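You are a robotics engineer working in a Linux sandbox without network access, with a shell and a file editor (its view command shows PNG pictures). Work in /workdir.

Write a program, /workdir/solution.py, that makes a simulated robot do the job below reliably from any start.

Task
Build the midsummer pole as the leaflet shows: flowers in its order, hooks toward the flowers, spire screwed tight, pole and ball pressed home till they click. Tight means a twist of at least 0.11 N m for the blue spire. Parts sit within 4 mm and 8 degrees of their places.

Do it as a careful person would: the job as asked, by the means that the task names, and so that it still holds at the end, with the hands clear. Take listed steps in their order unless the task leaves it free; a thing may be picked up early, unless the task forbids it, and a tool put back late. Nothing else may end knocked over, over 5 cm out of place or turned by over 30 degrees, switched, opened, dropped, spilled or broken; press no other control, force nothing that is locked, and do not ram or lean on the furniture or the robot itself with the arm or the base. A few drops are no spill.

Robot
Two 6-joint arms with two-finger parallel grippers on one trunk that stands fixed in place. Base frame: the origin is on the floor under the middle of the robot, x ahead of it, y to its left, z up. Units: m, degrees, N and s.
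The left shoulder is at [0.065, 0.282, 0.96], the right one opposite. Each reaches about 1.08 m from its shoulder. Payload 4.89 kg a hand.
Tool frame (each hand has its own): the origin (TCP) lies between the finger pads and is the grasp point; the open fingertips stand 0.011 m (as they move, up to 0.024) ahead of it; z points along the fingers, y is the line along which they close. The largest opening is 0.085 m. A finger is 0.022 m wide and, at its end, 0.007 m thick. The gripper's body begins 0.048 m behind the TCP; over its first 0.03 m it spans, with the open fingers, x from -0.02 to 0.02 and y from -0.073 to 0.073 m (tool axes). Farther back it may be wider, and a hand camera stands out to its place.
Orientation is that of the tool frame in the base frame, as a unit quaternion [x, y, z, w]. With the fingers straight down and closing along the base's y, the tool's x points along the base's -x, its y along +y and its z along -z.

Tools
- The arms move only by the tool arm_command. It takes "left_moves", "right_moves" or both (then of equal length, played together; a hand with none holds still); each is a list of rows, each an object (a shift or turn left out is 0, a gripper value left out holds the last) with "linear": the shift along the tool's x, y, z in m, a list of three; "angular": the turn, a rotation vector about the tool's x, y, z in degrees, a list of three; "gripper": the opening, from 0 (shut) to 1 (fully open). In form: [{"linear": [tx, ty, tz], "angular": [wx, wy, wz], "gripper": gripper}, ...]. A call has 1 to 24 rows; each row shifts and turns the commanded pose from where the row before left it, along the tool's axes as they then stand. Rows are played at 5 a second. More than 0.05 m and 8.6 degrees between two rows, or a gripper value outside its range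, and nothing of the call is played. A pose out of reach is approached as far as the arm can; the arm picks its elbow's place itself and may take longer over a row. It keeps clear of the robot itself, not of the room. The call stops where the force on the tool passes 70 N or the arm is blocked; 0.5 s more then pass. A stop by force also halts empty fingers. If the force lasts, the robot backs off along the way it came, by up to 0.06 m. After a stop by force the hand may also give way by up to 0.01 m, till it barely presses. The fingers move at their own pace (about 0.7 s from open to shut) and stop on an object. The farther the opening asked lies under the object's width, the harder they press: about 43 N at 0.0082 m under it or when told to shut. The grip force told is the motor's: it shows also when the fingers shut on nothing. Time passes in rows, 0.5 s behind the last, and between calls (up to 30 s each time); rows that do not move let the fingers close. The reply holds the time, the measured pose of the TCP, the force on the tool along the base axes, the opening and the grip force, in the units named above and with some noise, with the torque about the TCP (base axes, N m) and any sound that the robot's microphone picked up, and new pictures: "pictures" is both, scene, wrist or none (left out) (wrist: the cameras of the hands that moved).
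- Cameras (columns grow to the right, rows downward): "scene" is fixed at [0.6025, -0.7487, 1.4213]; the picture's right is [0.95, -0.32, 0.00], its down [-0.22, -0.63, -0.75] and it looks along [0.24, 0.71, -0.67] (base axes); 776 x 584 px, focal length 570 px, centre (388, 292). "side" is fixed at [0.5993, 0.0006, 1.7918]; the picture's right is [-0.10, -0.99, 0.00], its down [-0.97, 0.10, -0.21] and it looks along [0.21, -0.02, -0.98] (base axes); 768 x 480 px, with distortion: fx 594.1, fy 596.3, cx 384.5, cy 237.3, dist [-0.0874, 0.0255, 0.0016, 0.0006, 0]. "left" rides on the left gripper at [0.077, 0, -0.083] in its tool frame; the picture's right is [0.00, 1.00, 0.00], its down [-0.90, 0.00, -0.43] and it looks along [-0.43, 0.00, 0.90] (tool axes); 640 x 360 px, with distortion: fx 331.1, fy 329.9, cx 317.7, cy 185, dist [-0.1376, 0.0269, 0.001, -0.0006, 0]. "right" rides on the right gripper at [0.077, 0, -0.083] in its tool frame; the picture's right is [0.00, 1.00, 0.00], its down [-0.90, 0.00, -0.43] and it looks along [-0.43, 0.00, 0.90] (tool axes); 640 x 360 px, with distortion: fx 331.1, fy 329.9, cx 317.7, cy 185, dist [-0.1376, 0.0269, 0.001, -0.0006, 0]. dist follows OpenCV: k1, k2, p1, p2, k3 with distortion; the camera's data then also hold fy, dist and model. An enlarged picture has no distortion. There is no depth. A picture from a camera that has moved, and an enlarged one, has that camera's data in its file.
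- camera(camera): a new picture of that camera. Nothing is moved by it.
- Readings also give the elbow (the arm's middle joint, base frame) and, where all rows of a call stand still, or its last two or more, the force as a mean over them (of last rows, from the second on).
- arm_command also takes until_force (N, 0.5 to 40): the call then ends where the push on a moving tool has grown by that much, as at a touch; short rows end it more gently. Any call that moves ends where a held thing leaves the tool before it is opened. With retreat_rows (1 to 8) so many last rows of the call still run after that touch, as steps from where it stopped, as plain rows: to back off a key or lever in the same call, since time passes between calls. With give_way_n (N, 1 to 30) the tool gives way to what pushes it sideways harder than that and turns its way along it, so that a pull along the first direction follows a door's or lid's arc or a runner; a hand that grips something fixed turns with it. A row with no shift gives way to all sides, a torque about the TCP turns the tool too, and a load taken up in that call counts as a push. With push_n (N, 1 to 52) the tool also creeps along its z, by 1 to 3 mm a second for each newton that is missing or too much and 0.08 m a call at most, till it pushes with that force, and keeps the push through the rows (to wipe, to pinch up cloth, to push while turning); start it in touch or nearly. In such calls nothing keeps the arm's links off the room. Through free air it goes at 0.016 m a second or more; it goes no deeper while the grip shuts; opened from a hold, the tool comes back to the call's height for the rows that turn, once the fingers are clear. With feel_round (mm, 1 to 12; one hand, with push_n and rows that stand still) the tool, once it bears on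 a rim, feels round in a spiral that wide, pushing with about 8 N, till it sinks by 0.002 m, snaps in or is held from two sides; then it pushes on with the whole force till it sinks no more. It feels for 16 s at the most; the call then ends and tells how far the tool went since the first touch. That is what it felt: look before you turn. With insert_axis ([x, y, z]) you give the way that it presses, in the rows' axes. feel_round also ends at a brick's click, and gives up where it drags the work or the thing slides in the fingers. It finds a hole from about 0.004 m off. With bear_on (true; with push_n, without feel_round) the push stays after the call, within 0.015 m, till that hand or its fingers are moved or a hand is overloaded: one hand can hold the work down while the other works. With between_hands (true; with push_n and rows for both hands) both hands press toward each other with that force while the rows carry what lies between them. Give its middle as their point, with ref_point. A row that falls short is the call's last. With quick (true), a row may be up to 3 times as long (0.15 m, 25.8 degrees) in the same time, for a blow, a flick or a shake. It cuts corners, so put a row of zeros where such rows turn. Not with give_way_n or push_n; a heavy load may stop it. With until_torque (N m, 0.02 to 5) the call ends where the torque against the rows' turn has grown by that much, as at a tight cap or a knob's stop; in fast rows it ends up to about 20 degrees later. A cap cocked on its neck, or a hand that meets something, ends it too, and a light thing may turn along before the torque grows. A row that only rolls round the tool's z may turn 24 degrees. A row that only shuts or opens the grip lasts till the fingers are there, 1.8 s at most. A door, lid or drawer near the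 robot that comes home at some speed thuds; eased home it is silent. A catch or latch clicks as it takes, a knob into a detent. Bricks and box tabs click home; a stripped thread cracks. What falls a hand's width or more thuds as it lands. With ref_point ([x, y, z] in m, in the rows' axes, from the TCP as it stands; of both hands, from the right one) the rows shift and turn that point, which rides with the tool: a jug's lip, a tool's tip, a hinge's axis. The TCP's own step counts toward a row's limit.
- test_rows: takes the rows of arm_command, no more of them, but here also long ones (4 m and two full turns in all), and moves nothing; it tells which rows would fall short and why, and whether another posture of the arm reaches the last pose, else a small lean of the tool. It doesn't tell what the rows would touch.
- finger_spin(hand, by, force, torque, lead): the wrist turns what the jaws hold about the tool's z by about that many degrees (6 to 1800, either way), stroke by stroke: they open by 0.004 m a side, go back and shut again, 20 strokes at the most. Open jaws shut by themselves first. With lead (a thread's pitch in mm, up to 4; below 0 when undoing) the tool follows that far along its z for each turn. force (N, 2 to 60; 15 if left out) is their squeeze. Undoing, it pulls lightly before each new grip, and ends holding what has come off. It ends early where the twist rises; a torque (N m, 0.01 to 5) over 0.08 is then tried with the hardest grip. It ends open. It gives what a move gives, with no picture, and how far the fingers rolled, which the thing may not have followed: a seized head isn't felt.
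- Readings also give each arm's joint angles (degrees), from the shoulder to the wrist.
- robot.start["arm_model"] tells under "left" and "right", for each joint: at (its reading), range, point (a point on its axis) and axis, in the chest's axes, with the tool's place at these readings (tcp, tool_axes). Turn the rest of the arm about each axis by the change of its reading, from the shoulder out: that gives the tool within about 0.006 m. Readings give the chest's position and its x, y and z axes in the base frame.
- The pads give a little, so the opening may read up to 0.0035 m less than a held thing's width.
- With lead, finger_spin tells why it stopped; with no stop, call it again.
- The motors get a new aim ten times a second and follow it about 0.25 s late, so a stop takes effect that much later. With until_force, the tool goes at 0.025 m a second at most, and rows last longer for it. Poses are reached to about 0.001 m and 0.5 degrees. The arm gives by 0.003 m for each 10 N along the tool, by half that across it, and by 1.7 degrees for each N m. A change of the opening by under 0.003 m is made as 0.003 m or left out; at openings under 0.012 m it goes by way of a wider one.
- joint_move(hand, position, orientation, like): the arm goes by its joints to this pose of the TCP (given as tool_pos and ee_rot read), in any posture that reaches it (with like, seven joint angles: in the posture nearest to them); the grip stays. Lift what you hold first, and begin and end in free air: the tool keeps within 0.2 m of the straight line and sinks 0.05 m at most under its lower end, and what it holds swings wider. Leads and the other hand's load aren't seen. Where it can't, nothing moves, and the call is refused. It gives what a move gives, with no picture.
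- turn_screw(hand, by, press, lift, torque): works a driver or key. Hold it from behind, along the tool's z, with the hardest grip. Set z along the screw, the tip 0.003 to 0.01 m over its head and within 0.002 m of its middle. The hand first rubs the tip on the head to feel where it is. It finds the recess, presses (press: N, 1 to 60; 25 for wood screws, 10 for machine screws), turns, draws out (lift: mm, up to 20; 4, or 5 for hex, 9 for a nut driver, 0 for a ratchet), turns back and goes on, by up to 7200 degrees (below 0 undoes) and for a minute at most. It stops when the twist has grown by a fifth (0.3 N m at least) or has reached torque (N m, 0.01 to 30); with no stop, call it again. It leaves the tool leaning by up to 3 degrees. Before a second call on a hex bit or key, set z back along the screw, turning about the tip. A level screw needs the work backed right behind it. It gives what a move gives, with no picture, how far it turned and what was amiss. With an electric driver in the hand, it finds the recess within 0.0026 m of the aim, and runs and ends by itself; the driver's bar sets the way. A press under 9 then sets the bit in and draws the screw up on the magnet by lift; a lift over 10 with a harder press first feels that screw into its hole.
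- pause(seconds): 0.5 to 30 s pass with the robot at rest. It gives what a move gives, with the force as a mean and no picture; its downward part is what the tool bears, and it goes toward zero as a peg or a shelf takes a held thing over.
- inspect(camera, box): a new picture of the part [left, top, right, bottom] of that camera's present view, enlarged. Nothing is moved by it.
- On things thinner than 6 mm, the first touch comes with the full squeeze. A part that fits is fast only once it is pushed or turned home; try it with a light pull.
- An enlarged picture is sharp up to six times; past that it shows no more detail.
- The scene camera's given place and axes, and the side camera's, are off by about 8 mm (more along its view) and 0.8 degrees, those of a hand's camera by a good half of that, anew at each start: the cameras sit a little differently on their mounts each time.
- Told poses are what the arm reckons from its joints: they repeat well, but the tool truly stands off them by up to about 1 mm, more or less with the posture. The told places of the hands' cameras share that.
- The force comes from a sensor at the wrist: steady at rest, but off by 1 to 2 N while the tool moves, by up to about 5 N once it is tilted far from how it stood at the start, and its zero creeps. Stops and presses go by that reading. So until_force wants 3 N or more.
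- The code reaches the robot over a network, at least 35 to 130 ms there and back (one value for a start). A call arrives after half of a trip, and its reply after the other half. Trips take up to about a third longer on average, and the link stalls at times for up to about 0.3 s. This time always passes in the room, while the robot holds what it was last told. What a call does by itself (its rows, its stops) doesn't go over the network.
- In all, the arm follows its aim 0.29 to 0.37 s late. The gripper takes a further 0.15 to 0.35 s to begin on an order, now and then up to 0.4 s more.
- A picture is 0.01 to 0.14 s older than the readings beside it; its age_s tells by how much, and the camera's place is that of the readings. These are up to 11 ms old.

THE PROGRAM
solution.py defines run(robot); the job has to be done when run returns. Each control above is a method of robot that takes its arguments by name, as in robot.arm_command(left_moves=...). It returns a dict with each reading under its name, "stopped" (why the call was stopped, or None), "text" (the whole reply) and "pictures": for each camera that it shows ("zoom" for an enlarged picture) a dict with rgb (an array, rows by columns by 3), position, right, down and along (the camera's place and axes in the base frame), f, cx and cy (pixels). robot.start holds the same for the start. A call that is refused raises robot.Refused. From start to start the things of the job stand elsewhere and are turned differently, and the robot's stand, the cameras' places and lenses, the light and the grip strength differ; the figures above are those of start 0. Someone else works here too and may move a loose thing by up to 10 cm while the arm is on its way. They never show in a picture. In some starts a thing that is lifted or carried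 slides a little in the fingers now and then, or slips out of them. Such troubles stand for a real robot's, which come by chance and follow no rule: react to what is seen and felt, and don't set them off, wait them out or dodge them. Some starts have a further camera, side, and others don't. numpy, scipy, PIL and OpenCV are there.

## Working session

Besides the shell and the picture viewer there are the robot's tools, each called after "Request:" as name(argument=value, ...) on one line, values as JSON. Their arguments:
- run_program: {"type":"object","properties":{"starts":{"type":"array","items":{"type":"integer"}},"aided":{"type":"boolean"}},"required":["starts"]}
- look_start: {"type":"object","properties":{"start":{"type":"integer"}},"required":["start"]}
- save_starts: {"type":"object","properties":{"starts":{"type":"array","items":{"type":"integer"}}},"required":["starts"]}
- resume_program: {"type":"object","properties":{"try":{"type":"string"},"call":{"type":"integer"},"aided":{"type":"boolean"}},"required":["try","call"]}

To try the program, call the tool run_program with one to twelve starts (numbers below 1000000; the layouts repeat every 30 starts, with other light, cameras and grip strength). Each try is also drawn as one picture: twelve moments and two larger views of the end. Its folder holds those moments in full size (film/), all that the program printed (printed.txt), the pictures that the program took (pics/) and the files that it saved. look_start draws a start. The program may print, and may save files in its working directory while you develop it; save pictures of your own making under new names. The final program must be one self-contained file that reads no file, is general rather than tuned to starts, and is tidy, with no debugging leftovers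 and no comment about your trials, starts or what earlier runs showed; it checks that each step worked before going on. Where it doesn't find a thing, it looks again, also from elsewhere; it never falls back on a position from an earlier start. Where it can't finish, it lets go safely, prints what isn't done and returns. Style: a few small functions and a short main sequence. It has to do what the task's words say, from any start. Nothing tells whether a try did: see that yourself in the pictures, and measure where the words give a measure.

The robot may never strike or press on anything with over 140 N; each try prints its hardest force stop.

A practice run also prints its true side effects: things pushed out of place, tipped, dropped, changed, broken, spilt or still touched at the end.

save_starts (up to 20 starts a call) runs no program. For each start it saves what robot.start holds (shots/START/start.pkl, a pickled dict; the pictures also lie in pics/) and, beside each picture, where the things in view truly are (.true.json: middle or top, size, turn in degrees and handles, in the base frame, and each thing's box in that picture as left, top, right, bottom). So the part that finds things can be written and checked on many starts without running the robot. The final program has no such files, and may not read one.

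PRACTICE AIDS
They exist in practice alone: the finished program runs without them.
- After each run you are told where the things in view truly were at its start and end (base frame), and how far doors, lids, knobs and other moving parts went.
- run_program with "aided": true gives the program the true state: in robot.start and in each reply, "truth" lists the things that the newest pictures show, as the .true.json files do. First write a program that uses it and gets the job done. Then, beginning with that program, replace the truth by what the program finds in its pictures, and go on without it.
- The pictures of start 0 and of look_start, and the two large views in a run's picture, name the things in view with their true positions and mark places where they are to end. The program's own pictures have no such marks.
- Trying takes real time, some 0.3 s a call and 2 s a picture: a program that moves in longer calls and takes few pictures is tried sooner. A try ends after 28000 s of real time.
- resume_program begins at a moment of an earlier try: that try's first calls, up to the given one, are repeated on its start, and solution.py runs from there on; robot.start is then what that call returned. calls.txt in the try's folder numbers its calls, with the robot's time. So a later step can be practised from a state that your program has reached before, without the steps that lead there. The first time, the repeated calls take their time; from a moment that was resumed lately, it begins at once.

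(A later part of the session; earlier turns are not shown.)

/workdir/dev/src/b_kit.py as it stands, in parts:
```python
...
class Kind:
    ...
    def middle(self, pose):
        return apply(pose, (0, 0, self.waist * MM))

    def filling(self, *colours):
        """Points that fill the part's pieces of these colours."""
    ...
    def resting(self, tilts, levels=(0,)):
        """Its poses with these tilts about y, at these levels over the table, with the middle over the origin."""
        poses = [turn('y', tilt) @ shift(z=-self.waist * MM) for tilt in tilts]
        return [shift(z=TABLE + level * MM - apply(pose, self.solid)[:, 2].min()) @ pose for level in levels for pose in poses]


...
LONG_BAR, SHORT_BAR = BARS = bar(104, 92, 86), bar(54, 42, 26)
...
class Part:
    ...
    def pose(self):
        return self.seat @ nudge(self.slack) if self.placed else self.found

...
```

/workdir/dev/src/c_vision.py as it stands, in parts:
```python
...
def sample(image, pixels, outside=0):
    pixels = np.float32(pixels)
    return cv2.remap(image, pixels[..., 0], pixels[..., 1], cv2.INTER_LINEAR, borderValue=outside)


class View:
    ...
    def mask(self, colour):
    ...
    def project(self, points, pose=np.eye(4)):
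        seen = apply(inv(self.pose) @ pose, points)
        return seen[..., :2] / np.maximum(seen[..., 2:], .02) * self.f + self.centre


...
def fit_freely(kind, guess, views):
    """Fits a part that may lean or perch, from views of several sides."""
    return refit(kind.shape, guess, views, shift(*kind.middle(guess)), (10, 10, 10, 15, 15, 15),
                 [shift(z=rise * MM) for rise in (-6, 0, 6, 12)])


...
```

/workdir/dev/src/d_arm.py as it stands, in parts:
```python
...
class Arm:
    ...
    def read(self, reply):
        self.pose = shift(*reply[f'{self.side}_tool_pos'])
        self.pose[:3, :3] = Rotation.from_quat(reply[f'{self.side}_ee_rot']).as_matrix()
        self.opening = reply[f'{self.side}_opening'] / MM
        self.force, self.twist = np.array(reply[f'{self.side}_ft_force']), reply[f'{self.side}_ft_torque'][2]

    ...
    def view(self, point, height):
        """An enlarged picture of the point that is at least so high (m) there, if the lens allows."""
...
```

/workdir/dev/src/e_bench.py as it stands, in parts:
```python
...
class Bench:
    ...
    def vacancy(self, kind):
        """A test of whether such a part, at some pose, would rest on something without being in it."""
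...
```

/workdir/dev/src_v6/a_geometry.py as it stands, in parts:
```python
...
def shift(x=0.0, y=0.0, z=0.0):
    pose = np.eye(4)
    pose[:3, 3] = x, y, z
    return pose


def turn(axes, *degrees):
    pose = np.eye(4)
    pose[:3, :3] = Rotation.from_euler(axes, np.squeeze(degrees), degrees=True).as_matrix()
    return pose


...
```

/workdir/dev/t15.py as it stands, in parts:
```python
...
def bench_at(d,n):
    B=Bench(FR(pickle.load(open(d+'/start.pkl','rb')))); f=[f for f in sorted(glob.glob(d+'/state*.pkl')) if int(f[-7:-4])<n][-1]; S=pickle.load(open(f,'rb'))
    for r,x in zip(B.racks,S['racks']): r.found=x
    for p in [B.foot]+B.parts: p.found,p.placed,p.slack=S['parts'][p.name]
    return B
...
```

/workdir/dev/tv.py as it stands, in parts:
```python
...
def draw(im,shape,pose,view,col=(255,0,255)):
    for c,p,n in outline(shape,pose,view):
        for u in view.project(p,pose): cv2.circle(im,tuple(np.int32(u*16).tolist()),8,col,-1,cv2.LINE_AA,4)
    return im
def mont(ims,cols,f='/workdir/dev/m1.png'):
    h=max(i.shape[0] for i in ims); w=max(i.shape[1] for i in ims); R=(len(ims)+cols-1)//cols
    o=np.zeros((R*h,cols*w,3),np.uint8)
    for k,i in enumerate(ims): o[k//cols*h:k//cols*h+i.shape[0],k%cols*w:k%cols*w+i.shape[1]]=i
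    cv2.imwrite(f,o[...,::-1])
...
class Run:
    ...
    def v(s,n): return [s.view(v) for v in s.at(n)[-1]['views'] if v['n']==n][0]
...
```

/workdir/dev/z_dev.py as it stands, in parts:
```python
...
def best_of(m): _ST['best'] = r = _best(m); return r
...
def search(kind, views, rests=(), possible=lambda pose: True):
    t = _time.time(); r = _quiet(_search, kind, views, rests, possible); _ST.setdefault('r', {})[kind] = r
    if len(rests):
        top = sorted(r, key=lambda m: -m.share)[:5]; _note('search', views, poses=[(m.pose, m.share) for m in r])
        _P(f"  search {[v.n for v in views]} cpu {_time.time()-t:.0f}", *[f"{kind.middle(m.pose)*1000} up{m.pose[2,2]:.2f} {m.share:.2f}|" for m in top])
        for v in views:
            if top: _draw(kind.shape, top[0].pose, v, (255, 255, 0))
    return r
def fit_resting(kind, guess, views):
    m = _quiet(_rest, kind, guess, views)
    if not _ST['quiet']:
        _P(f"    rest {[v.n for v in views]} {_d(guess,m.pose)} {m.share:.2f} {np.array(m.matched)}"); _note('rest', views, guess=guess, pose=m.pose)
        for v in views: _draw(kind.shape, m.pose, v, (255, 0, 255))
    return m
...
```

```bash
cd /workdir/dev; cat t24.py; echo ------; cat fake.py; echo ------; cat ends.py; echo -----; cat mo.py; echo ----; cat o.sh; ls /workdir /workdir/runs 2>/dev/null | tr '\n' ' '
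```

```text
# re-run recorded close searches with the present code: RUN[:view,view]
exec(open('/workdir/dev/t15.py').read().split("if __name__")[0])
for name in sys.argv[1:]:
    name,_,only=name.partition(':'); R=Run(name); seen=set()
    for q in R.rec:
        if q['what']!='search' or len(q['views'])!=3 or not q['poses']: continue
        old,sh=max(q['poses'],key=lambda a:a[1]); n=q['views'][0]['n']
        if only and str(n) not in only.split(','): continue
        B=bench_at(R.dir,n); part=[p for p in B.parts if p.name==q['part']][0]; K=part.kind
        key=(q['part'],*(K.middle(old)*30).round())
        if key in seen: continue
        seen.add(key); V=[R.view(m) for m in q['views']]; it=iter(V); B.look=lambda *a:next(it); spot=K.middle(old); t=time.time()
        for p in B.parts:
            if p.kind is K and not p.placed: p.found=None
        m=B.examine(K,spot)
        print(name,n,q['part'],'old',(spot*1000).round(),'%.2f'%sh,'| new',*(((K.middle(m.pose)*1000).round(),m.pose[:3,2],'%.2f'%m.share) if m.pose is not None else ()),'cpu %.0f'%(time.time()-t),flush=True)
------
# kinematic dry run: no pictures, parts known exactly.  args: run dirs (state file) or shot numbers
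exec(open('/workdir/dev/tv.py').read())
def layout(s):
    T=things(s); out={}; P=lambda t,z,x=0:shift(*t['centre'][:2],z)@turn('z',t['yaw']+90)@shift(x)
    S=pickle.load(open(f'/workdir/shots/{s}/start.pkl','rb'))
    w={'large':[],'small':[]}; racks=[None]*3; fl=[]
    for t in T:
        n=t['name']
        if 'flower' in n: out[n]=P(t,.746); fl.append(out[n])
        elif 'wreath' in n: w[n.split()[0]].append(P(t,.746))
        elif 'crossbar' in n: out[n.split()[0]+' bar']=P(t,.74,.015)
        elif 'sleeve' in n: out['sleeve']=P(t,.74)
        elif 'foot' in n: out['foot']=P(t,.74,.02)
        elif 'birch' in n: B=P(t,.746); out['left birch']=B; out['right birch']=B@shift(0,-.075); out['pole']=B@shift(0,-.155); racks[1]=B@shift(0,-.08,-.006)
    for k in w:
        for side,p in zip(('left','right'),w[k]): out[f'{k} {side} wreath']=p
    out['spire']=shift(.69,-.07,.74); out['ball']=shift(.70,.02,.74)
    return S,out,racks
def from_run(name):
    d=f'/workdir/runs/{name}'; S=pickle.load(open(sorted(glob.glob(d+'/state*.pkl'))[0],'rb'))
    racks=S['racks'] if isinstance(S['racks'],list) else pickle.load(open(d+'/racks.pkl','rb'))
    return pickle.load(open(d+'/start.pkl','rb')),{k:v[0] for k,v in S['parts'].items()},racks
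class Fake:
    class Refused(Exception): pass
    def __init__(s,S): s.start=S; s.r={k:v for k,v in S.items() if k.startswith(('left_','right_'))}; s.t=0; s.tw=0; s.bad=set()
    def arm_command(s,**k):
        h='left' if 'left_moves' in k else 'right'; arm=B.arms[h=='right']; P=arm.pose; s.t+=.6
        for r in k[h+'_moves']:
            assert norm(r['linear'])<=.05 and norm(r['angular'])<=8.6,r
            P=P@nudge(np.r_[r['linear'],np.radians(r['angular'])]); s.t+=max(.2,norm(r['linear'])/.025*('until_force' in k))
            if 'gripper' in r: s.r[h+'_opening']=r['gripper']*.085 or arm.grip.width*MM; s.t+=.5
            st,roll,pts=arm.posture(P); o=B.other(arm); d=norm(pts[:,None]-o.posture(o.pose)[2],axis=2).min()
            if st>.812: s.bad.add(f'reach {h} {CUR.name}')
            if abs(roll)>172: s.bad.add(f'roll {h} {CUR.name}')
            if d<.16: s.bad.add(f'arms {h} {CUR.name}')
            g=gap(B.obstacles(without=CUR),P,gripper_boxes(round(s.r[h+'_opening']/MM))); s.g=min(s.g,g)
        s.r[h+'_tool_pos']=P[:3,3]; s.r[h+'_ee_rot']=Rotation.from_matrix(P[:3,:3]).as_quat()
        if 'until_torque' in k:
            s.tw+=1
            if s.tw>2: return dict(s.r,stopped='x',text='')
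        if len(k[h+'_moves'])==2 and s.tw>2: return dict(s.r,stopped=None,text='',**{h+'_ft_torque':[0,0,.3]})
        return dict(s.r,stopped=None,text='heard: snap'*(k.get('until_force',0)>17))
Arm.view=lambda *a:None
fit_resting=lambda k,g,v,*a:Match(g,np.array([99]),np.array([99]))
measure=lambda b,a,p:(watch(b,a,p),a.pose@inv(a.hold) if a.part else p.seat)[1]
def desc(P): z=P[:3,2]; return '%.0f/%.0f%s'%(heading(z),np.degrees(np.arccos(np.clip(-z[2],-1,1))),'^'*int(P[2,0]>0))
Bench.find_foot=lambda *a:None
_pick=grasp
def grasp(b,p):
    r=_pick(b,p); LOG.append(f"{p.name[:7]}:{r.arm.side[0]} c{r.cost:.0f} {desc(p.pose@r.take)}>{desc((p.seat if r.stopover is None else r.stopover)@r.hold)}"+('' if r.stopover is None else f' via {r.stopover[:2,3].round(2)} yaw{yaw_of(r.stopover):.0f} up{r.stopover[2,2]:.0f}')); return r
def setup(s):
    global B,R,CUR,LOG
    S,out,racks=from_run(s) if '_' in s else layout(int(s)); R=Fake(S); B=Bench(R); LOG=[]; CUR=B.foot; R.g=1
    for v in B.overviews(): pass
    for arm in B.arms:
        for az,t in CALIBRATION: B.look(arm,apply(out['foot'],(-.02,0,.024)),.32,az,t)
    for r,x in zip(B.racks,racks): r.found=x
    for p in [B.foot]+B.parts: p.found=out.get(p.name)
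if __name__=='__main__':
  for s in sys.argv[1:]:
    t0=time.time(); setup(s)
    for CUR in B.parts:
        if CUR.found is None: continue
        R.g=1
        try: install(B,CUR); LOG[-1]+=f' g{R.g*1000:.0f}'
        except Mishap as e: LOG.append(f'!!{e}'); CUR.placed=True
    stand_back(B)
    print(s,f'sim {R.t:.0f} cpu {time.time()-t0:.0f}',R.bad,' | '.join(LOG),flush=True)
------
import sys,glob,re,numpy as np
def T(l): return float(re.search(r'T=\[(.*?)\]',l)[1].split(',')[2]) if 'T=[' in l else float(re.search(r'Tz=(\S+)',l)[1])
for d in sorted(glob.glob(f'/workdir/runs/{sys.argv[1]}_start*'),key=lambda d:int(d.split('start')[1])):
    L=[l for l in open(d+'/out.txt') if ' t=' in l and ' p=[' in l]; o=[]
    for i,l in enumerate(L):
        if (' screw<' in l or ' stroke<' in l) and 'n=22' in l and 'o=2' in l:
            free=[T(x) for x in L[i+1:i+3] if 'o=3' in x and 'set_fingers' in x]
            o.append((re.search(r'row (\d+)',l)[1]+':' if 'stopped' in l else '')+('%.0f'%(100*(T(L[i+('stopped' in l)])-np.mean(free))) if free else '?'))
    if o: print(d.split('/')[-1],len(o),' '.join(o))
-----
import sys,glob,cv2,numpy as np
run,cols,*ns=sys.argv[1:]; cols=int(cols); ims=[]
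for n in ns:
    r=run
    if ':' in n: r,n=n.split(':')
    f=glob.glob(f'/workdir/runs/{r}/v{int(n):03d}_*.jpg')[0]; im=cv2.imread(f); cv2.putText(im,f.split('/')[-1][:-4],(4,14),0,.5,(255,255,0),1); ims.append(im)
h=max(i.shape[0] for i in ims); w=max(i.shape[1] for i in ims); o=np.zeros(((len(ims)+cols-1)//cols*h,cols*w,3),np.uint8)
for k,i in enumerate(ims): o[k//cols*h:k//cols*h+i.shape[0],k%cols*w:k%cols*w+i.shape[1]]=i
cv2.imwrite('/workdir/dev/m1.png',o)
----
#!/bin/bash
# o.sh RUN [from-pattern] [to-pattern] : condensed log
sed -n "/${2:-==}/,/${3:-END}/p" /workdir/runs/$1/out.txt | grep -v "fit [a-z]* \[[0-9]*\] " | grep -v "   plan.*cpu XX" | sed -e 's/stopped in row \([0-9]*\) ([a-z]* hand): the force on the tool changed by as much as was asked/FSTOP\1/' -e 's/stopped in row \([0-9]*\) ([a-z]* hand)/STOP\1/' -e 's/the [a-z]* tool went since the first touch/went/' -e 's/<install//' -e 's/  */ /g' | cut -c1-200
/workdir: NOTES.md __pycache__ dev pics runs shots solution.py start0  /workdir/runs: 002_start0 003_start0 004_start0 005_start0 005_start13 005_start7 006_start0 007_start0 008_start0 009_start0 010_start0 011_start0 012_start0 013_start0 014_start0 015_start0 016_start0 017_start0 018_start0 019_start1 019_start2 019_start3 019_start4 019_start5 019_start6 020_start1 020_start2 020_start3 021_start1 021_start2 022_start1 023_start1 024_start3 024_start4 024_start5 024_start6 025_start10 025_start11 025_start12 025_start13 025_start14 025_start15 025_start16 025_start17 025_start18 025_start19 025_start8 025_start9 026_start10 026_start12 026_start13 026_start14 026_start15 026_start16 026_start17 026_start19 026_start3 026_start6 026_start7 026_start8 027_start0 027_start1 027_start10 027_start11 027_start13 027_start18 027_start2 027_start4 027_start5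 027_start6 027_start7 027_start9 028_start10 028_start11 028_start17 028_start6 028_start7 028_start9 029_start31 029_start33 029_start37 029_start39 029_start41 029_start44 029_start47 029_start49 030_start32 030_start34 030_start35 030_start36 030_start37 030_start38 030_start40 030_start47 
```

```bash
cd /workdir/dev; export OMP_NUM_THREADS=1; python mo.py 027_start11 3 590 592 594 2>&1 || ls ../runs/027_start11/v59*; cat t15.py | head -40; (time python fake.py 029_start37 028_start7) 2>&1 | cut -c1-1500
```

```text
# offline: the parent's registration, coarse against fine
exec(open('/workdir/dev/tv.py').read())
class FR:
    def __init__(s,S): s.start=S
def bench_at(d,n):
    B=Bench(FR(pickle.load(open(d+'/start.pkl','rb')))); f=[f for f in sorted(glob.glob(d+'/state*.pkl')) if int(f[-7:-4])<n][-1]; S=pickle.load(open(f,'rb'))
    for r,x in zip(B.racks,S['racks']): r.found=x
    for p in [B.foot]+B.parts: p.found,p.placed,p.slack=S['parts'][p.name]
    return B
if __name__=='__main__':
  for name in sys.argv[1:]:
    R=Run(name); o=[]; sh=[]
    for q in R.rec:
        if q['what']!='measure' or len(q['views'])<2: continue
        B=bench_at(R.dir,q['views'][0]['n']); part=[p for p in B.parts if p.name==q['part']][0]; par=part.parent
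        B.foot.found=q['parent']@inv(par.pose)@B.foot.pose; V=[R.view(m) for m in q['views'][:2]]
        shape=[(c,apply(inv(par.pose)@p.pose,cl)) for p in [B.foot]+B.parts if p is par or p.parent is par and p.placed for c,cl in p.kind.shape]
        fr=shift(*par.pose[:3,3]); free=(8,8,0,0,0,5*bool(par.kind.symmetry))
        a=fit(shape,par.pose,V,fr,free); b=fit(shape,par.pose,V,fr,free,(3,3,2,1.2,1.2)); sh.append(max(a.share,b.share))
        spot=part.seat[:3,3]; d=norm(apply(a.pose@inv(par.pose),spot)-apply(b.pose@inv(par.pose),spot))*1000
        if d>.6 or max(a.share,b.share)<.47: o.append(f"{q['part']}@{V[0].n} d{d:.1f} coarse {a.share:.2f} fine {b.share:.2f}")
    print(name,'min %.2f med %.2f'%(min(sh),np.median(sh)),'; '.join(o),flush=True)
029_start37 sim 726 cpu 20 set() white f:l c3 -1/30>-30/30 g11 | blue fl:l c3 -29/30>-60/30 g6 | yellow :l c2 29/30>-60/30 g6 | pink fl:l c4 -32/30>-60/30 g6 | red flo:l c3 -29/30>-60/30 g6 | purple :l c3 30/30>-60/30 g6 | orange :l c3 32/30>-60/30 g6 | left bi:r c2 0/35>15/35 g14 | right b:r c2 -15/35>15/35 g17 | pole:r c1 3/46>15/46 g23 | long ba:l c17 -84/45^>-75/45^ g5 | sleeve:r c1 -15/35>15/35 g6 | short b:r c23 78/45^>120/45^ via [ 0.8  -0.32] yaw30 up1 | short b:l c14 -60/45^>-75/45^ g-1000 | spire:r c4 15/33>15/33 g4 | ball:r c5 15/35>15/35 g3 | large l:l c12 -11/42>15/40 g1 | large r:l c6 7/40>15/40 g1 | small l:l c10 6/40>15/40 g1 | small r:l c10 7/40>15/40 g1
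028_start7 sim 728 cpu 20 set() white f:l c3 -1/30>-30/30 g11 | blue fl:l c3 -29/30>-60/30 g6 | yellow :l c2 25/30>-60/30 g6 | pink fl:l c4 -33/30>-60/30 g6 | red flo:l c3 -31/30>-60/30 g6 | purple :l c3 31/30>-60/30 g6 | orange :l c3 28/30>-60/30 g6 | left bi:r c2 -15/35>15/35 g10 | right b:r c2 0/35>15/35 g24 | pole:r c1 11/46>0/46 g20 | long ba:l c18 -84/45^>-75/45^ g5 | sleeve:r c1 -15/35>15/35 g6 | short b:r c23 78/45^>120/45^ via [ 0.8  -0.32] yaw30 up1 | short b:l c14 -60/45^>-75/45^ g-1000 | spire:r c4 15/33>15/33 g4 | ball:r c5 15/35>15/35 g3 | large l:l c11 -10/42>15/40 g1 | large r:l c7 8/40>15/40 g1 | small l:l c10 5/40>15/40 g1 | small r:l c10 7/40>15/40 g1

real	0m39.902s
user	0m39.268s
sys	0m0.122s
```

View /workdir/dev/m1.png

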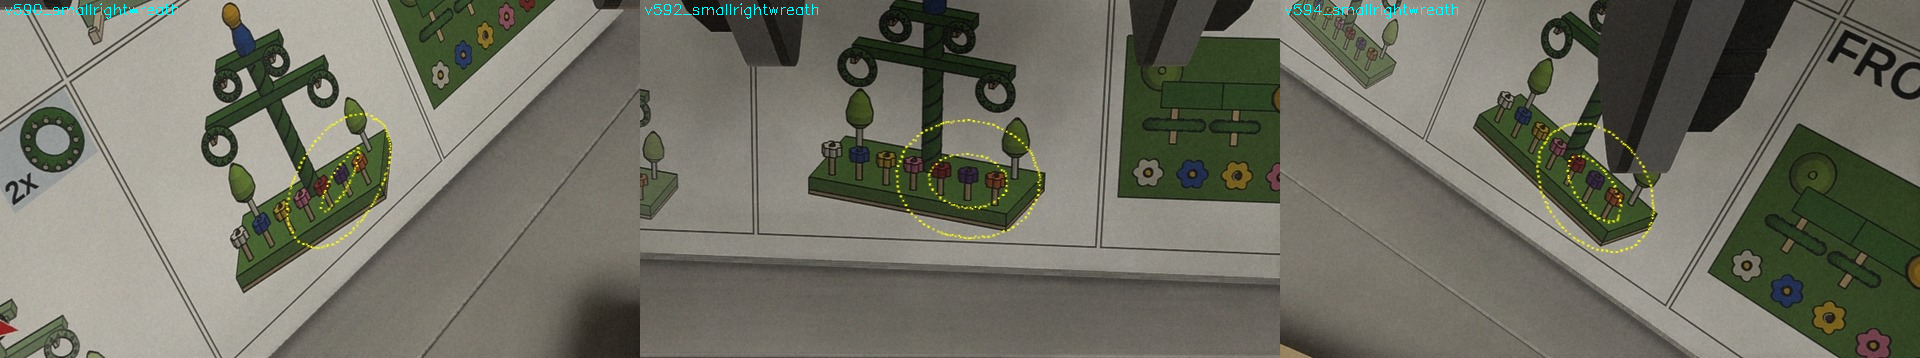

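```bash
cd /workdir/dev; export OMP_NUM_THREADS=1; cat tv.py | head -40; ls ../shots | tr '\n' ' '; python - <<'E'
import glob,pickle,numpy as np
for d in sorted(glob.glob('/workdir/runs/02[6789]_start*')+glob.glob('/workdir/runs/030_start*'),key=lambda d:int(d.split('start')[1])%30):
    try: S=pickle.load(open(sorted(glob.glob(d+'/state*.pkl'))[0],'rb'))
    except Exception as e: continue
    P={k:v[0] for k,v in S['parts'].items() if v[0] is not None}
    k=max(P,key=lambda k:P[k][0,3]); 
    print(d.split('/')[-1],k,P[k][:2,3].round(3),'foot',P['foot'][:2,3].round(3),'minx %.3f'%min(p[0,3] for p in P.values()),'y %.2f..%.2f'%(min(p[1,3] for p in P.values()),max(p[1,3] for p in P.values())))
E
```

```text
import pickle,glob,sys,time,json,os
src=''.join(open(f).read() for f in sorted(glob.glob('/workdir/dev/src/[a-y]_*.py')))
exec(compile(src,'sol','exec'))
np.set_printoptions(precision=2,suppress=True,linewidth=200)
def yaw_of(P): return np.degrees(np.arctan2(-P[0,1],P[1,1]))
def undist(pic):
    if 'dist' not in pic: return pic
    K=np.array([[pic['f'],0,pic['cx']],[0,pic.get('fy',pic['f']),pic['cy']],[0,0,1.]]); K2=K.copy(); K2[1,1]=K2[0,0]
    q={k:v for k,v in pic.items() if k not in('dist','fy')}; q['rgb']=cv2.undistort(pic['rgb'],K,np.array(pic['dist'],float),None,K2); return q
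def draw(im,shape,pose,view,col=(255,0,255)):
    for c,p,n in outline(shape,pose,view):
        for u in view.project(p,pose): cv2.circle(im,tuple(np.int32(u*16).tolist()),8,col,-1,cv2.LINE_AA,4)
    return im
def mont(ims,cols,f='/workdir/dev/m1.png'):
    h=max(i.shape[0] for i in ims); w=max(i.shape[1] for i in ims); R=(len(ims)+cols-1)//cols
    o=np.zeros((R*h,cols*w,3),np.uint8)
    for k,i in enumerate(ims): o[k//cols*h:k//cols*h+i.shape[0],k%cols*w:k%cols*w+i.shape[1]]=i
    cv2.imwrite(f,o[...,::-1])
def things(s):
    out=[]
    for f in glob.glob(f'/workdir/shots/{s}/pics/*.true.json'):
        T=json.load(open(f)); T=T if isinstance(T,list) else T.get('things',T)
        out+=[t for t in T if not any(t['name']==o['name'] and t['centre']==o['centre'] for o in out)]
    return out
class Run:
    def __init__(s,name):
        s.dir=f'/workdir/runs/{name}'; s.rec=pickle.load(open(s.dir+'/rec.pkl','rb')) if os.path.exists(s.dir+'/rec.pkl') else []
        ns=sorted(int(os.path.basename(f)[1:4]) for f in glob.glob(s.dir+'/v*.jpg')); s.file=dict(zip(ns,sorted(glob.glob(s.dir+'/pics/*_zoom.png'))[-len(ns):]))
    def view(s,m):
        rgb=np.ascontiguousarray(cv2.imread(s.file[m['n']])[...,::-1]); v=View(dict(m['pic'],rgb=rgb),np.eye(4),m['grey'],m['distance']); v.pose=m['pose']; v.im=rgb; v.n=m['n']; return v
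    def at(s,n): return [r for r in s.rec if any(v['n']==n for v in r['views'])]
    def v(s,n): return [s.view(v) for v in s.at(n)[-1]['views'] if v['n']==n][0]
PARTS={p.name:p for p in (lambda f,p:[f]+p)(*leaflet())}
def crop(im,u,w=80,h=80,k=4): 
    return cv2.resize(cv2.getRectSubPix(im,(w,h),(float(u[0]),float(u[1]))),None,fx=k,fy=k,interpolation=cv2.INTER_NEAREST)[::-1,::-1]
0 1 10 11 12 13 14 15 16 17 18 19 2 3 4 5 6 7 8 9 027_start0 pole [ 0.938 -0.417] foot [ 0.919 -0.05 ] minx 0.704 y -0.42..0.35
029_start31 pole [ 0.976 -0.403] foot [ 0.888 -0.048] minx 0.673 y -0.40..0.35
027_start1 pole [ 0.977 -0.403] foot [ 0.889 -0.049] minx 0.673 y -0.40..0.35
027_start2 pole [ 0.977 -0.417] foot [ 0.883 -0.058] minx 0.667 y -0.44..0.37
030_start32 pole [ 0.976 -0.418] foot [ 0.882 -0.059] minx 0.667 y -0.44..0.37
029_start33 pole [ 1.048 -0.308] foot [ 0.868 -0.05 ] minx 0.685 y -0.37..0.38
026_start3 pole [ 1.047 -0.308] foot [ 0.867 -0.05 ] minx 0.683 y -0.37..0.38
027_start4 orange flower [0.999 0.302] foot [ 0.877 -0.049] minx 0.709 y -0.45..0.37
030_start34 orange flower [0.999 0.301] foot [ 0.877 -0.05 ] minx 0.709 y -0.45..0.37
027_start5 pole [ 1.025 -0.406] foot [ 0.909 -0.054] minx 0.709 y -0.41..0.36
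030_start35 pole [ 1.022 -0.408] foot [ 0.908 -0.055] minx 0.708 y -0.41..0.36
027_start6 pole [ 0.96  -0.457] foot [ 0.865 -0.071] minx 0.667 y -0.46..0.34
026_start6 pole [ 0.96  -0.457] foot [ 0.865 -0.071] minx 0.668 y -0.46..0.34
028_start6 pole [ 0.96  -0.457] foot [ 0.865 -0.071] minx 0.668 y -0.46..0.34
030_start36 pole [ 0.96 -0.46] foot [ 0.865 -0.074] minx 0.667 y -0.46..0.34
028_start7 right birch [ 0.982 -0.284] foot [ 0.885 -0.042] minx 0.675 y -0.44..0.38
026_start7 left birch [ 0.982 -0.284] foot [ 0.885 -0.042] minx 0.675 y -0.44..0.38
027_start7 right birch [ 0.982 -0.284] foot [ 0.885 -0.042] minx 0.675 y -0.44..0.38
029_start37 left birch [ 0.983 -0.281] foot [ 0.885 -0.039] minx 0.674 y -0.44..0.38
030_start37 right birch [ 0.983 -0.281] foot [ 0.885 -0.039] minx 0.675 y -0.44..0.38
026_start8 left birch [ 0.925 -0.259] foot [ 0.905 -0.046] minx 0.653 y -0.44..0.39
030_start38 left birch [ 0.926 -0.259] foot [ 0.906 -0.047] minx 0.654 y -0.44..0.39
028_start9 right birch [ 0.97  -0.253] foot [ 0.876 -0.054] minx 0.658 y -0.43..0.36
027_start9 right birch [ 0.97  -0.253] foot [ 0.876 -0.054] minx 0.658 y -0.43..0.36
029_start39 right birch [ 0.971 -0.253] foot [ 0.876 -0.054] minx 0.658 y -0.43..0.36
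027_start10 pole [ 0.986 -0.426] foot [ 0.904 -0.072] minx 0.689 y -0.43..0.41
026_start10 pole [ 0.985 -0.426] foot [ 0.904 -0.072] minx 0.689 y -0.43..0.41
028_start10 pole [ 0.985 -0.426] foot [ 0.904 -0.072] minx 0.689 y -0.43..0.41
030_start40 pole [ 0.985 -0.425] foot [ 0.904 -0.071] minx 0.689 y -0.43..0.41
029_start41 pole [ 1.059 -0.321] foot [ 0.864 -0.048] minx 0.696 y -0.34..0.36
027_start11 pole [ 1.059 -0.323] foot [ 0.865 -0.049] minx 0.696 y -0.34..0.36
028_start11 pole [ 1.059 -0.322] foot [ 0.865 -0.049] minx 0.696 y -0.34..0.36
026_start12 pole [ 1.059 -0.33 ] foot [ 0.913 -0.047] minx 0.684 y -0.41..0.38
026_start13 orange flower [0.973 0.313] foot [ 0.885 -0.068] minx 0.681 y -0.44..0.37
027_start13 orange flower [0.973 0.313] foot [ 0.885 -0.068] minx 0.681 y -0.44..0.37
026_start14 pole [ 0.962 -0.388] foot [ 0.902 -0.031] minx 0.687 y -0.44..0.38
029_start44 pole [ 0.963 -0.388] foot [ 0.902 -0.031] minx 0.687 y -0.44..0.38
026_start15 pole [ 1.053 -0.34 ] foot [ 0.873 -0.044] minx 0.673 y -0.38..0.36
026_start16 left birch [ 0.955 -0.274] foot [ 0.881 -0.052] minx 0.653 y -0.43..0.41
028_start17 left birch [ 0.968 -0.277] foot [ 0.906 -0.059] minx 0.701 y -0.43..0.37
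029_start47 left birch [ 0.969 -0.278] foot [ 0.907 -0.06 ] minx 0.702 y -0.43..0.37
026_start17 left birch [ 0.968 -0.277] foot [ 0.906 -0.059] minx 0.701 y -0.43..0.37
030_start47 left birch [ 0.969 -0.278] foot [ 0.907 -0.06 ] minx 0.702 y -0.43..0.37
027_start18 right birch [ 0.991 -0.283] foot [ 0.871 -0.049] minx 0.670 y -0.44..0.37
026_start19 pole [ 0.982 -0.435] foot [ 0.908 -0.054] minx 0.680 y -0.44..0.40
029_start49 pole [ 0.983 -0.435] foot [ 0.909 -0.053] minx 0.681 y -0.43..0.40
```

View /workdir/start0/pics/000_side.png

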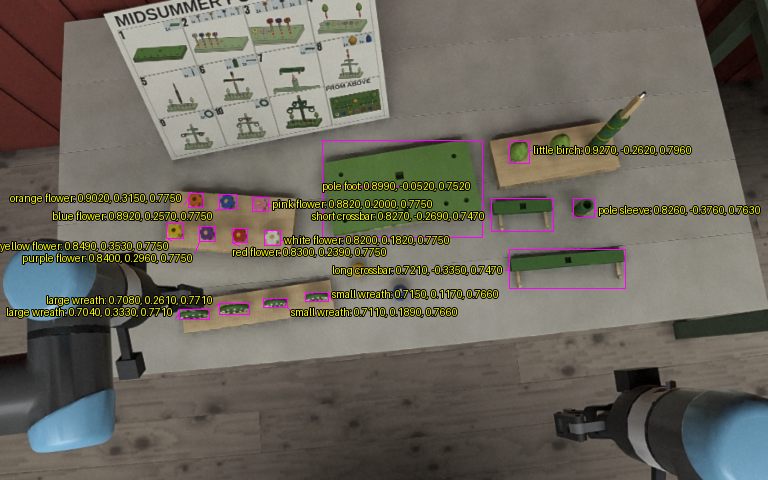

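```bash
cd /workdir/dev; export OMP_NUM_THREADS=1; cat > t25.py <<'E'
# close searches: resting leads against free fits, and how well the body is covered by its colour
exec(open('/workdir/dev/t15.py').read().split("if __name__")[0])
def cover(K,pose,V):
    c=K.shape[0][0]; pts=K.filling(c); 
    return np.array([sample(v.mask(c),v.project(pts,pose)[None]).mean()/(1.001-sample(v.mask('gripper'),v.project(pts,pose)[None],1).mean()) for v in V])
for name in sys.argv[1:]:
    name,_,only=name.partition(':'); R=Run(name); seen=set()
    for q in R.rec:
        if q['what']!='search' or len(q['views'])!=3 or not q['poses']: continue
        old,sh=max(q['poses'],key=lambda a:a[1]); n=q['views'][0]['n']
        if only and str(n) not in only.split(','): continue
        B=bench_at(R.dir,n); part=[p for p in B.parts if p.name==q['part']][0]; K=part.kind
        key=(q['part'],*(K.middle(old)*30).round())
        if key in seen: continue
        seen.add(key); V=[R.view(m) for m in q['views']]; spot=K.middle(old); t=time.time()
        for p in B.parts:
            if p.kind is K and not p.placed: p.found=None
        vacant=B.vacancy(K)
        leads=search(K,V,K.resting({*K.lies,*range(0,181,30)},(0,11,24)),lambda pose: norm(K.middle(pose)-spot)<.05 and vacant(pose))
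        free=[fit_freely(K,l.pose,V) for l in leads[:10]]
        f=lambda m:'%s up%.2f %.2f'%((K.middle(m.pose)*1000).round(),m.pose[2,2],m.share)
        print(name,n,q['part'],'| rest',*[f(m) for m in leads[:2]],'| free',*([f(best_of(free)),cover(K,best_of(free).pose,V)] if free else []),'cpu %.0f'%(time.time()-t),flush=True)
E
grep -l "  find " ../runs/0[23]*/out.txt | cut -d/ -f3 | tr '\n' ' '; echo
(python t25.py 030_start36 030_start38 030_start37 030_start47 030_start40 030_start32 > /tmp/a.txt 2>&1 &  python t25.py $(grep -l "  find " ../runs/02[78]*/out.txt | cut -d/ -f3) > /tmp/b.txt 2>&1; wait); cat /tmp/a.txt /tmp/b.txt | cut -c1-220
```

```text
026_start12 026_start13 026_start17 026_start3 026_start6 027_start0 027_start1 027_start11 027_start2 027_start4 027_start5 027_start9 028_start10 028_start11 028_start6 028_start7 028_start9 029_start31 029_start33 029_start37 029_start39 029_start41 029_start44 029_start47 029_start49 030_start32 030_start35 030_start36 030_start37 030_start38 030_start40 
030_start36 154 orange flower | rest [813. 163. 753.] up0.17 0.70 [814. 163. 753.] up0.17 0.69 | free [813. 163. 754.] up0.19 0.77 [0.86 0.97 0.84] cpu 19
030_start36 305 short bar | rest [ 822. -300.  747.] up-1.00 0.90 [ 822. -300.  747.] up-1.00 0.90 | free [ 822. -300.  747.] up-1.00 0.89 [0.93 0.91 0.91] cpu 13
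030_start36 470 ball | rest [698.  71. 754.] up1.00 0.91 [698.  71. 754.] up1.00 0.91 | free [698.  71. 755.] up1.00 0.92 [0.91 0.93 0.87] cpu 5
030_start38 122 red flower | rest [841. 228. 811.] up0.87 0.39 [841. 228. 811.] up0.87 0.36 | free [842. 229. 808.] up0.95 0.69 [0.75 0.77 0.84] cpu 16
030_start38 206 left birch | rest [ 925. -334.  814.] up1.00 0.70 [ 925. -334.  811.] up0.87 0.39 | free [ 925. -334.  813.] up1.00 0.73 [0.99 0.98 0.99] cpu 9
030_start38 240 right birch | rest [ 991. -260.  760.] up-0.50 0.20 [ 984. -259.  769.] up-0.87 0.19 | free [ 992. -261.  758.] up-0.86 0.29 [0.53 0.9  0.95] cpu 10
030_start38 246 right birch | rest [ 814. -126.  769.] up-0.87 0.21 [ 815. -129.  769.] up-0.87 0.18 | free [ 815. -125.  769.] up-0.87 0.21 [0.94 0.98 0.98] cpu 21
030_start38 252 right birch | rest [1106.  175.  768.] up-0.00 0.18 [1117.  166.  757.] up-0.00 0.17 | free [1089.  163.  797.] up-0.99 0.23 [0.31 0.35 0.4 ] cpu 12
030_start38 277 right birch | rest [1147.   50.  769.] up-0.87 0.22 [1128.   31.  780.] up-0.87 0.20 | free [1147.   50.  769.] up-0.86 0.24 [0.83 0.91 0.  ] cpu 13
030_start38 314 right birch | rest [1110.  108.  783.] up-1.00 0.19 [1110.  108.  783.] up-1.00 0.19 | free [1087.   89.  807.] up0.88 0.26 [0.89 0.91 0.58] cpu 10
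030_start38 374 right birch | rest [ 815. -128.  769.] up-0.87 0.18 [819. -91. 780.] up-0.87 0.17 | free [ 814. -125.  769.] up-0.85 0.20 [0.93 0.98 0.98] cpu 16
030_start38 405 right birch | rest [811. -21. 811.] up0.87 0.17 [828. -18. 780.] up-0.87 0.16 | free [825. -15. 784.] up-0.87 0.21 [0.88 0.92 0.88] cpu 22
030_start38 526 right birch | rest [1110.  109.  777.] up0.50 0.26 [1112.  108.  784.] up-1.00 0.18 | free [1109.  109.  778.] up0.51 0.28 [0.73 0.84 0.8 ] cpu 20
030_start38 580 long bar | rest [ 725. -247.  747.] up1.00 0.83 [ 725. -247.  747.] up1.00 0.83 | free [ 725. -247.  746.] up1.00 0.89 [0.92 0.94 0.9 ] cpu 16
030_start38 626 sleeve | rest [ 821. -337.  752.] up-0.00 0.52 [ 821. -337.  752.] up0.00 0.52 | free [ 821. -337.  751.] up-0.00 0.77 [0.88 0.83 0.85] cpu 11
030_start38 813 large left wreath | rest [698. 315. 771.] up1.00 0.73 [698. 315. 771.] up1.00 0.73 | free [698. 315. 772.] up1.00 0.76 [0.81 0.83 0.84] cpu 25
030_start37 279 short bar | rest [ 815. -328.  747.] up1.00 0.78 [ 815. -328.  747.] up1.00 0.78 | free [ 815. -328.  746.] up1.00 0.77 [0.95 0.94 0.95] cpu 11
030_start40 140 purple flower | rest [877. 236. 811.] up0.87 0.23 [875. 238. 811.] up0.87 0.22 | free [875. 236. 816.] up1.00 0.68 [0.81 0.83 0.81] cpu 19
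030_start40 164 purple flower | rest [875. 236. 816.] up1.00 0.64 [876. 235. 811.] up0.87 0.25 | free [874. 236. 816.] up1.00 0.65 [0.45 0.8  0.81] cpu 17
030_start40 329 sleeve | rest [ 796. -458.  763.] up-1.00 0.79 [ 796. -458.  763.] up-1.00 0.79 | free [ 796. -458.  762.] up-1.00 0.84 [0.87 0.75 0.85] cpu 6
030_start40 361 sleeve | rest [1051. -337.  752.] up0.00 0.57 [1051. -337.  752.] up-0.00 0.57 | free [1052. -337.  750.] up-0.00 0.87 [0.86 0.87 0.9 ] cpu 9
030_start40 586 small right wreath | rest [834.  93. 745.] up0.00 0.75 [834.  93. 745.] up-0.00 0.75 | free [834.  93. 745.] up0.01 0.75 [0.73 0.71 0.75] cpu 17
030_start32 73 blue flower | rest [852. 262. 777.] up0.17 0.45 [851. 263. 776.] up0.00 0.29 | free [852. 262. 777.] up0.20 0.51 [0.81 0.85 0.7 ] cpu 11
030_start32 286 sleeve | rest [ 800. -439.  763.] up1.00 0.88 [ 800. -439.  763.] up1.00 0.88 | free [ 800. -439.  763.] up-1.00 0.88 [0.88 0.77 0.85] cpu 6
027_start0 240 sleeve | rest [834. -94. 790.] up-0.87 0.22 [834. -94. 790.] up-0.87 0.22 | free [833. -94. 790.] up-0.86 0.23 [0.86 0.95 0.78] cpu 13
027_start0 247 sleeve | rest [ 871. -211.  763.] up-1.00 0.65 [ 871. -211.  763.] up-1.00 0.65 | free [ 871. -211.  764.] up-1.00 0.66 [0.92 0.79 0.9 ] cpu 12
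027_start1 69 blue flower | rest [883. 108. 753.] up0.17 0.64 [883. 108. 753.] up0.17 0.64 | free [882. 108. 754.] up0.22 0.73 [0.86 0.98 0.76] cpu 19
027_start1 185 left birch | rest [ 787. -352.  757.] up0.00 0.47 [ 787. -352.  757.] up0.19 0.27 | free [ 787. -352.  755.] up-0.02 0.69 [0.94 0.97 0.97] cpu 9
027_start1 219 right birch | rest [ 958. -325.  814.] up1.00 0.62 [ 958. -325.  814.] up1.00 0.62 | free [ 958. -325.  813.] up1.00 0.73 [0.98 0.99 0.99] cpu 11
027_start11 301 spire | rest | free cpu 2
027_start11 308 spire | rest | free cpu 2
027_start11 315 spire | rest | free cpu 2
027_start11 334 spire | rest | free cpu 2
027_start11 341 spire | rest | free cpu 2
027_start11 422 large left wreath | rest [721. 361. 771.] up1.00 0.66 [721. 361. 771.] up1.00 0.66 | free [721. 361. 770.] up1.00 0.66 [0.83 0.83 0.82] cpu 19
027_start11 474 large right wreath | rest [771.  58. 745.] up0.00 0.67 [771.  58. 745.] up-0.00 0.67 | free [771.  58. 745.] up0.03 0.68 [0.79 0.74 0.78] cpu 22
027_start11 584 small right wreath | rest [707. 125. 772.] up1.00 0.61 [707. 125. 772.] up-1.00 0.61 | free [707. 125. 772.] up0.99 0.65 [0.79 0.8  0.8 ] cpu 18
027_start11 590 small right wreath | rest [1079.  188.  770.] up-0.87 0.33 [1079.  188.  770.] up0.87 0.33 | free [1078.  206.  772.] up-0.82 0.58 [0.92 0.78 0.89] cpu 20
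027_start11 596 small right wreath | rest [ 717. -124.  745.] up0.00 0.29 [ 717. -124.  745.] up-0.00 0.29 | free [ 716. -125.  750.] up0.30 0.35 [0.58 0.54 0.61] cpu 20
027_start11 621 small right wreath | rest [1109.   54.  766.] up1.00 0.30 [1109.   54.  766.] up1.00 0.30 | free [1107.   54.  758.] up1.00 0.37 [0.82 0.81 0.82] cpu 21
027_start11 627 small right wreath | rest [1167. -538.  766.] up1.00 0.00 [1125. -550.  766.] up1.00 0.00 | free [1167. -538.  766.] up1.00 0.00 [0. 0. 0.] cpu 15
027_start11 689 small right wreath | rest [1145.  128.  753.] up-0.50 0.25 [1145.  128.  753.] up-0.50 0.25 | free [1100.  131.  756.] up-0.48 0.33 [0.3  0.61 0.71] cpu 21
027_start11 749 small right wreath | rest [843.  75. 759.] up-0.87 0.19 [843.  75. 759.] up0.87 0.19 | free [842.  77. 754.] up-0.94 0.28 [0.99 0.99 0.97] cpu 19
027_start11 773 small right wreath | rest [1167. -541.  766.] up1.00 0.00 [1125. -553.  766.] up1.00 0.00 | free [1167. -541.  766.] up1.00 0.00 [0. 0. 0.] cpu 13
027_start11 779 small right wreath | rest [816. 197. 753.] up-0.50 0.29 [816. 197. 753.] up0.50 0.29 | free [816. 199. 752.] up-0.27 0.35 [0.57 0.5  0.61] cpu 16
027_start11 836 small right wreath | rest [1094.  191.  753.] up-0.50 0.30 [1094.  191.  753.] up-0.50 0.30 | free [1082.  210.  768.] up-0.80 0.42 [0.78 0.85 0.89] cpu 21
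027_start2 223 long bar | rest [ 741. -241.  747.] up1.00 0.86 [ 741. -241.  747.] up1.00 0.86 | free [ 741. -241.  747.] up1.00 0.86 [0.85 0.94 0.85] cpu 14
027_start4 250 short bar | rest [ 749. -306.  747.] up1.00 0.87 [ 749. -306.  747.] up1.00 0.87 | free [ 749. -306.  746.] up1.00 0.84 [0.95 0.94 0.93] cpu 10
027_start4 281 short bar | rest [ 767. -265.  747.] up1.00 0.89 [ 767. -265.  747.] up1.00 0.89 | free [ 768. -265.  746.] up1.00 0.85 [0.93 0.93 0.93] cpu 10
027_start4 329 spire | rest [692. -90. 750.] up1.00 0.80 [692. -90. 750.] up1.00 0.80 | free [692. -90. 750.] up1.00 0.82 [0.94 0.86 0.94] cpu 4
027_start5 231 sleeve | rest [ 880. -450.  763.] up1.00 0.86 [ 880. -450.  763.] up1.00 0.86 | free [ 880. -450.  763.] up-1.00 0.87 [0.87 0.76 0.84] cpu 6
027_start5 410 ball | rest [872.  -4. 777.] up-0.50 0.28 [874.  -2. 776.] up-0.34 0.28 | free [856.  -3. 799.] up0.79 0.53 [0.91 0.89 0.86] cpu 4
027_start9 368 spire | rest | free cpu 2
027_start9 375 spire | rest | free cpu 2
027_start9 381 spire | rest | free cpu 2
027_start9 412 spire | rest | free cpu 2
028_start10 318 spire | rest [955. 239. 779.] up0.87 0.24 [950. 239. 785.] up-0.87 0.23 | free [945. 239. 793.] up-0.81 0.32 [0.62 0.78 0.63] cpu 5
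028_start10 372 spire | rest [955. 239. 779.] up0.87 0.23 [955. 240. 779.] up0.87 0.21 | free [945. 239. 792.] up-0.85 0.31 [0.58 0.81 0.62] cpu 5
028_start10 396 spire | rest [955. 231. 779.] up0.87 0.30 [955. 231. 779.] up0.87 0.29 | free [950. 234. 785.] up0.60 0.32 [0.43 0.83 0.6 ] cpu 4
028_start10 432 spire | rest [955. 239. 779.] up0.87 0.25 [949. 239. 785.] up-0.87 0.23 | free [945. 239. 792.] up-0.84 0.32 [0.63 0.8  0.6 ] cpu 5
028_start11 315 spire | rest [952. 263. 785.] up-0.87 0.26 [952. 263. 785.] up-0.87 0.26 | free [948. 263. 792.] up-0.79 0.34 [0.71 0.78 0.58] cpu 5
028_start11 333 spire | rest [957. 264. 779.] up0.87 0.27 [952. 263. 785.] up-0.87 0.26 | free [948. 263. 792.] up-0.79 0.36 [0.69 0.8  0.57] cpu 5
028_start6 324 spire | rest [914. 247. 785.] up-0.50 0.20 [914. 245. 779.] up0.87 0.19 | free [911. 240. 789.] up0.72 0.29 [0.85 0.64 0.48] cpu 5
028_start6 330 spire | rest [913. 239. 778.] up-0.00 0.25 [912. 239. 780.] up0.50 0.24 | free [908. 244. 797.] up0.55 0.31 [0.81 0.72 0.55] cpu 4
028_start6 402 spire | rest [914. 244. 779.] up0.87 0.19 [916. 246. 774.] up-0.87 0.18 | free [910. 247. 790.] up-0.91 0.32 [0.55 0.79 0.63] cpu 5
028_start6 426 spire | rest [913. 245. 779.] up0.87 0.16 [914. 247. 785.] up-0.50 0.15 | free [910. 247. 791.] up-0.85 0.29 [0.64 0.76 0.6 ] cpu 5
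028_start7 336 spire | rest [920. 277. 774.] up-0.87 0.19 [929. 249. 766.] up0.87 0.16 | free [915. 278. 791.] up-0.86 0.31 [0.55 0.77 0.67] cpu 5
028_start7 366 spire | rest [920. 277. 779.] up-0.31 0.16 [919. 279. 779.] up0.87 0.16 | free [915. 278. 791.] up-0.86 0.30 [0.56 0.76 0.67] cpu 5
028_start7 384 spire | rest [917. 273. 779.] up0.87 0.19 [931. 237. 761.] up-0.50 0.17 | free [914. 276. 790.] up-0.91 0.32 [0.57 0.77 0.61] cpu 5
028_start9 315 spire | rest [945. 285. 785.] up-0.87 0.26 [951. 285. 779.] up0.87 0.24 | free [942. 285. 791.] up-0.84 0.37 [0.63 0.79 0.65] cpu 5
028_start9 357 spire | rest [946. 285. 785.] up-0.87 0.24 [951. 285. 779.] up0.87 0.22 | free [942. 285. 792.] up-0.79 0.35 [0.63 0.8  0.61] cpu 6
028_start9 393 spire | rest [951. 285. 779.] up0.87 0.23 [954. 284. 774.] up-0.87 0.22 | free [948. 286. 783.] up0.74 0.33 [0.61 0.84 0.64] cpu 5
028_start9 441 spire | rest [946. 285. 785.] up-0.87 0.27 [951. 285. 779.] up0.87 0.23 | free [942. 285. 792.] up-0.79 0.35 [0.64 0.79 0.65] cpu 5
```

```bash
cd /workdir/dev; export OMP_NUM_THREADS=1; grep -n -A8 "find short" ../runs/030_start36/out.txt | grep -v " t=" | cut -c1-250; grep "found short" ../runs/030_start36/out.txt; cat > t26.py <<'E'
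exec(open('/workdir/dev/t15.py').read().split("if __name__")[0])
R=Run('030_start36'); q=[q for q in R.rec if q['what']=='search' and q['views'][0]['n']==305][0]
V=[R.view(m) for m in q['views']]; K=SHORT_BAR; old,sh=max(q['poses'],key=lambda a:a[1]); print(old,sh)
ims=[]
for tw in (np.eye(4),shift(z=.007)@turn('x',180)@shift(z=-.007)):
    m=fit_resting(K,old@tw,V); print(m.pose[2,2],m.share,m.matched,m.looked)
    ims+=[draw(v.im.copy(),K.shape,m.pose,v)[::-1,::-1] for v in V]
mont(ims,3)
E
python t26.py
```

```text
372:  find short bar
380-  stock rack [877.6 243.6 740. ] 3 [88, 58, 38, 38]
  found short bar [ 821.8 -300.   746.6] axis [0.0, 0.0, -1.0]
[[ 0.9  -0.43  0.    0.82]
 [-0.43 -0.9   0.   -0.3 ]
 [ 0.   -0.   -1.    0.75]
 [ 0.    0.    0.    1.  ]] 0.9034965034965035
-0.9999999999999998 0.9034965034965035 [np.int64(194), np.int64(227), np.int64(225)] (np.int64(216), np.int64(247), np.int64(242))
1.0000000000000002 0.7451523545706371 [np.int64(133), np.int64(196), np.int64(209)] (np.int64(220), np.int64(249), np.int64(243))
```

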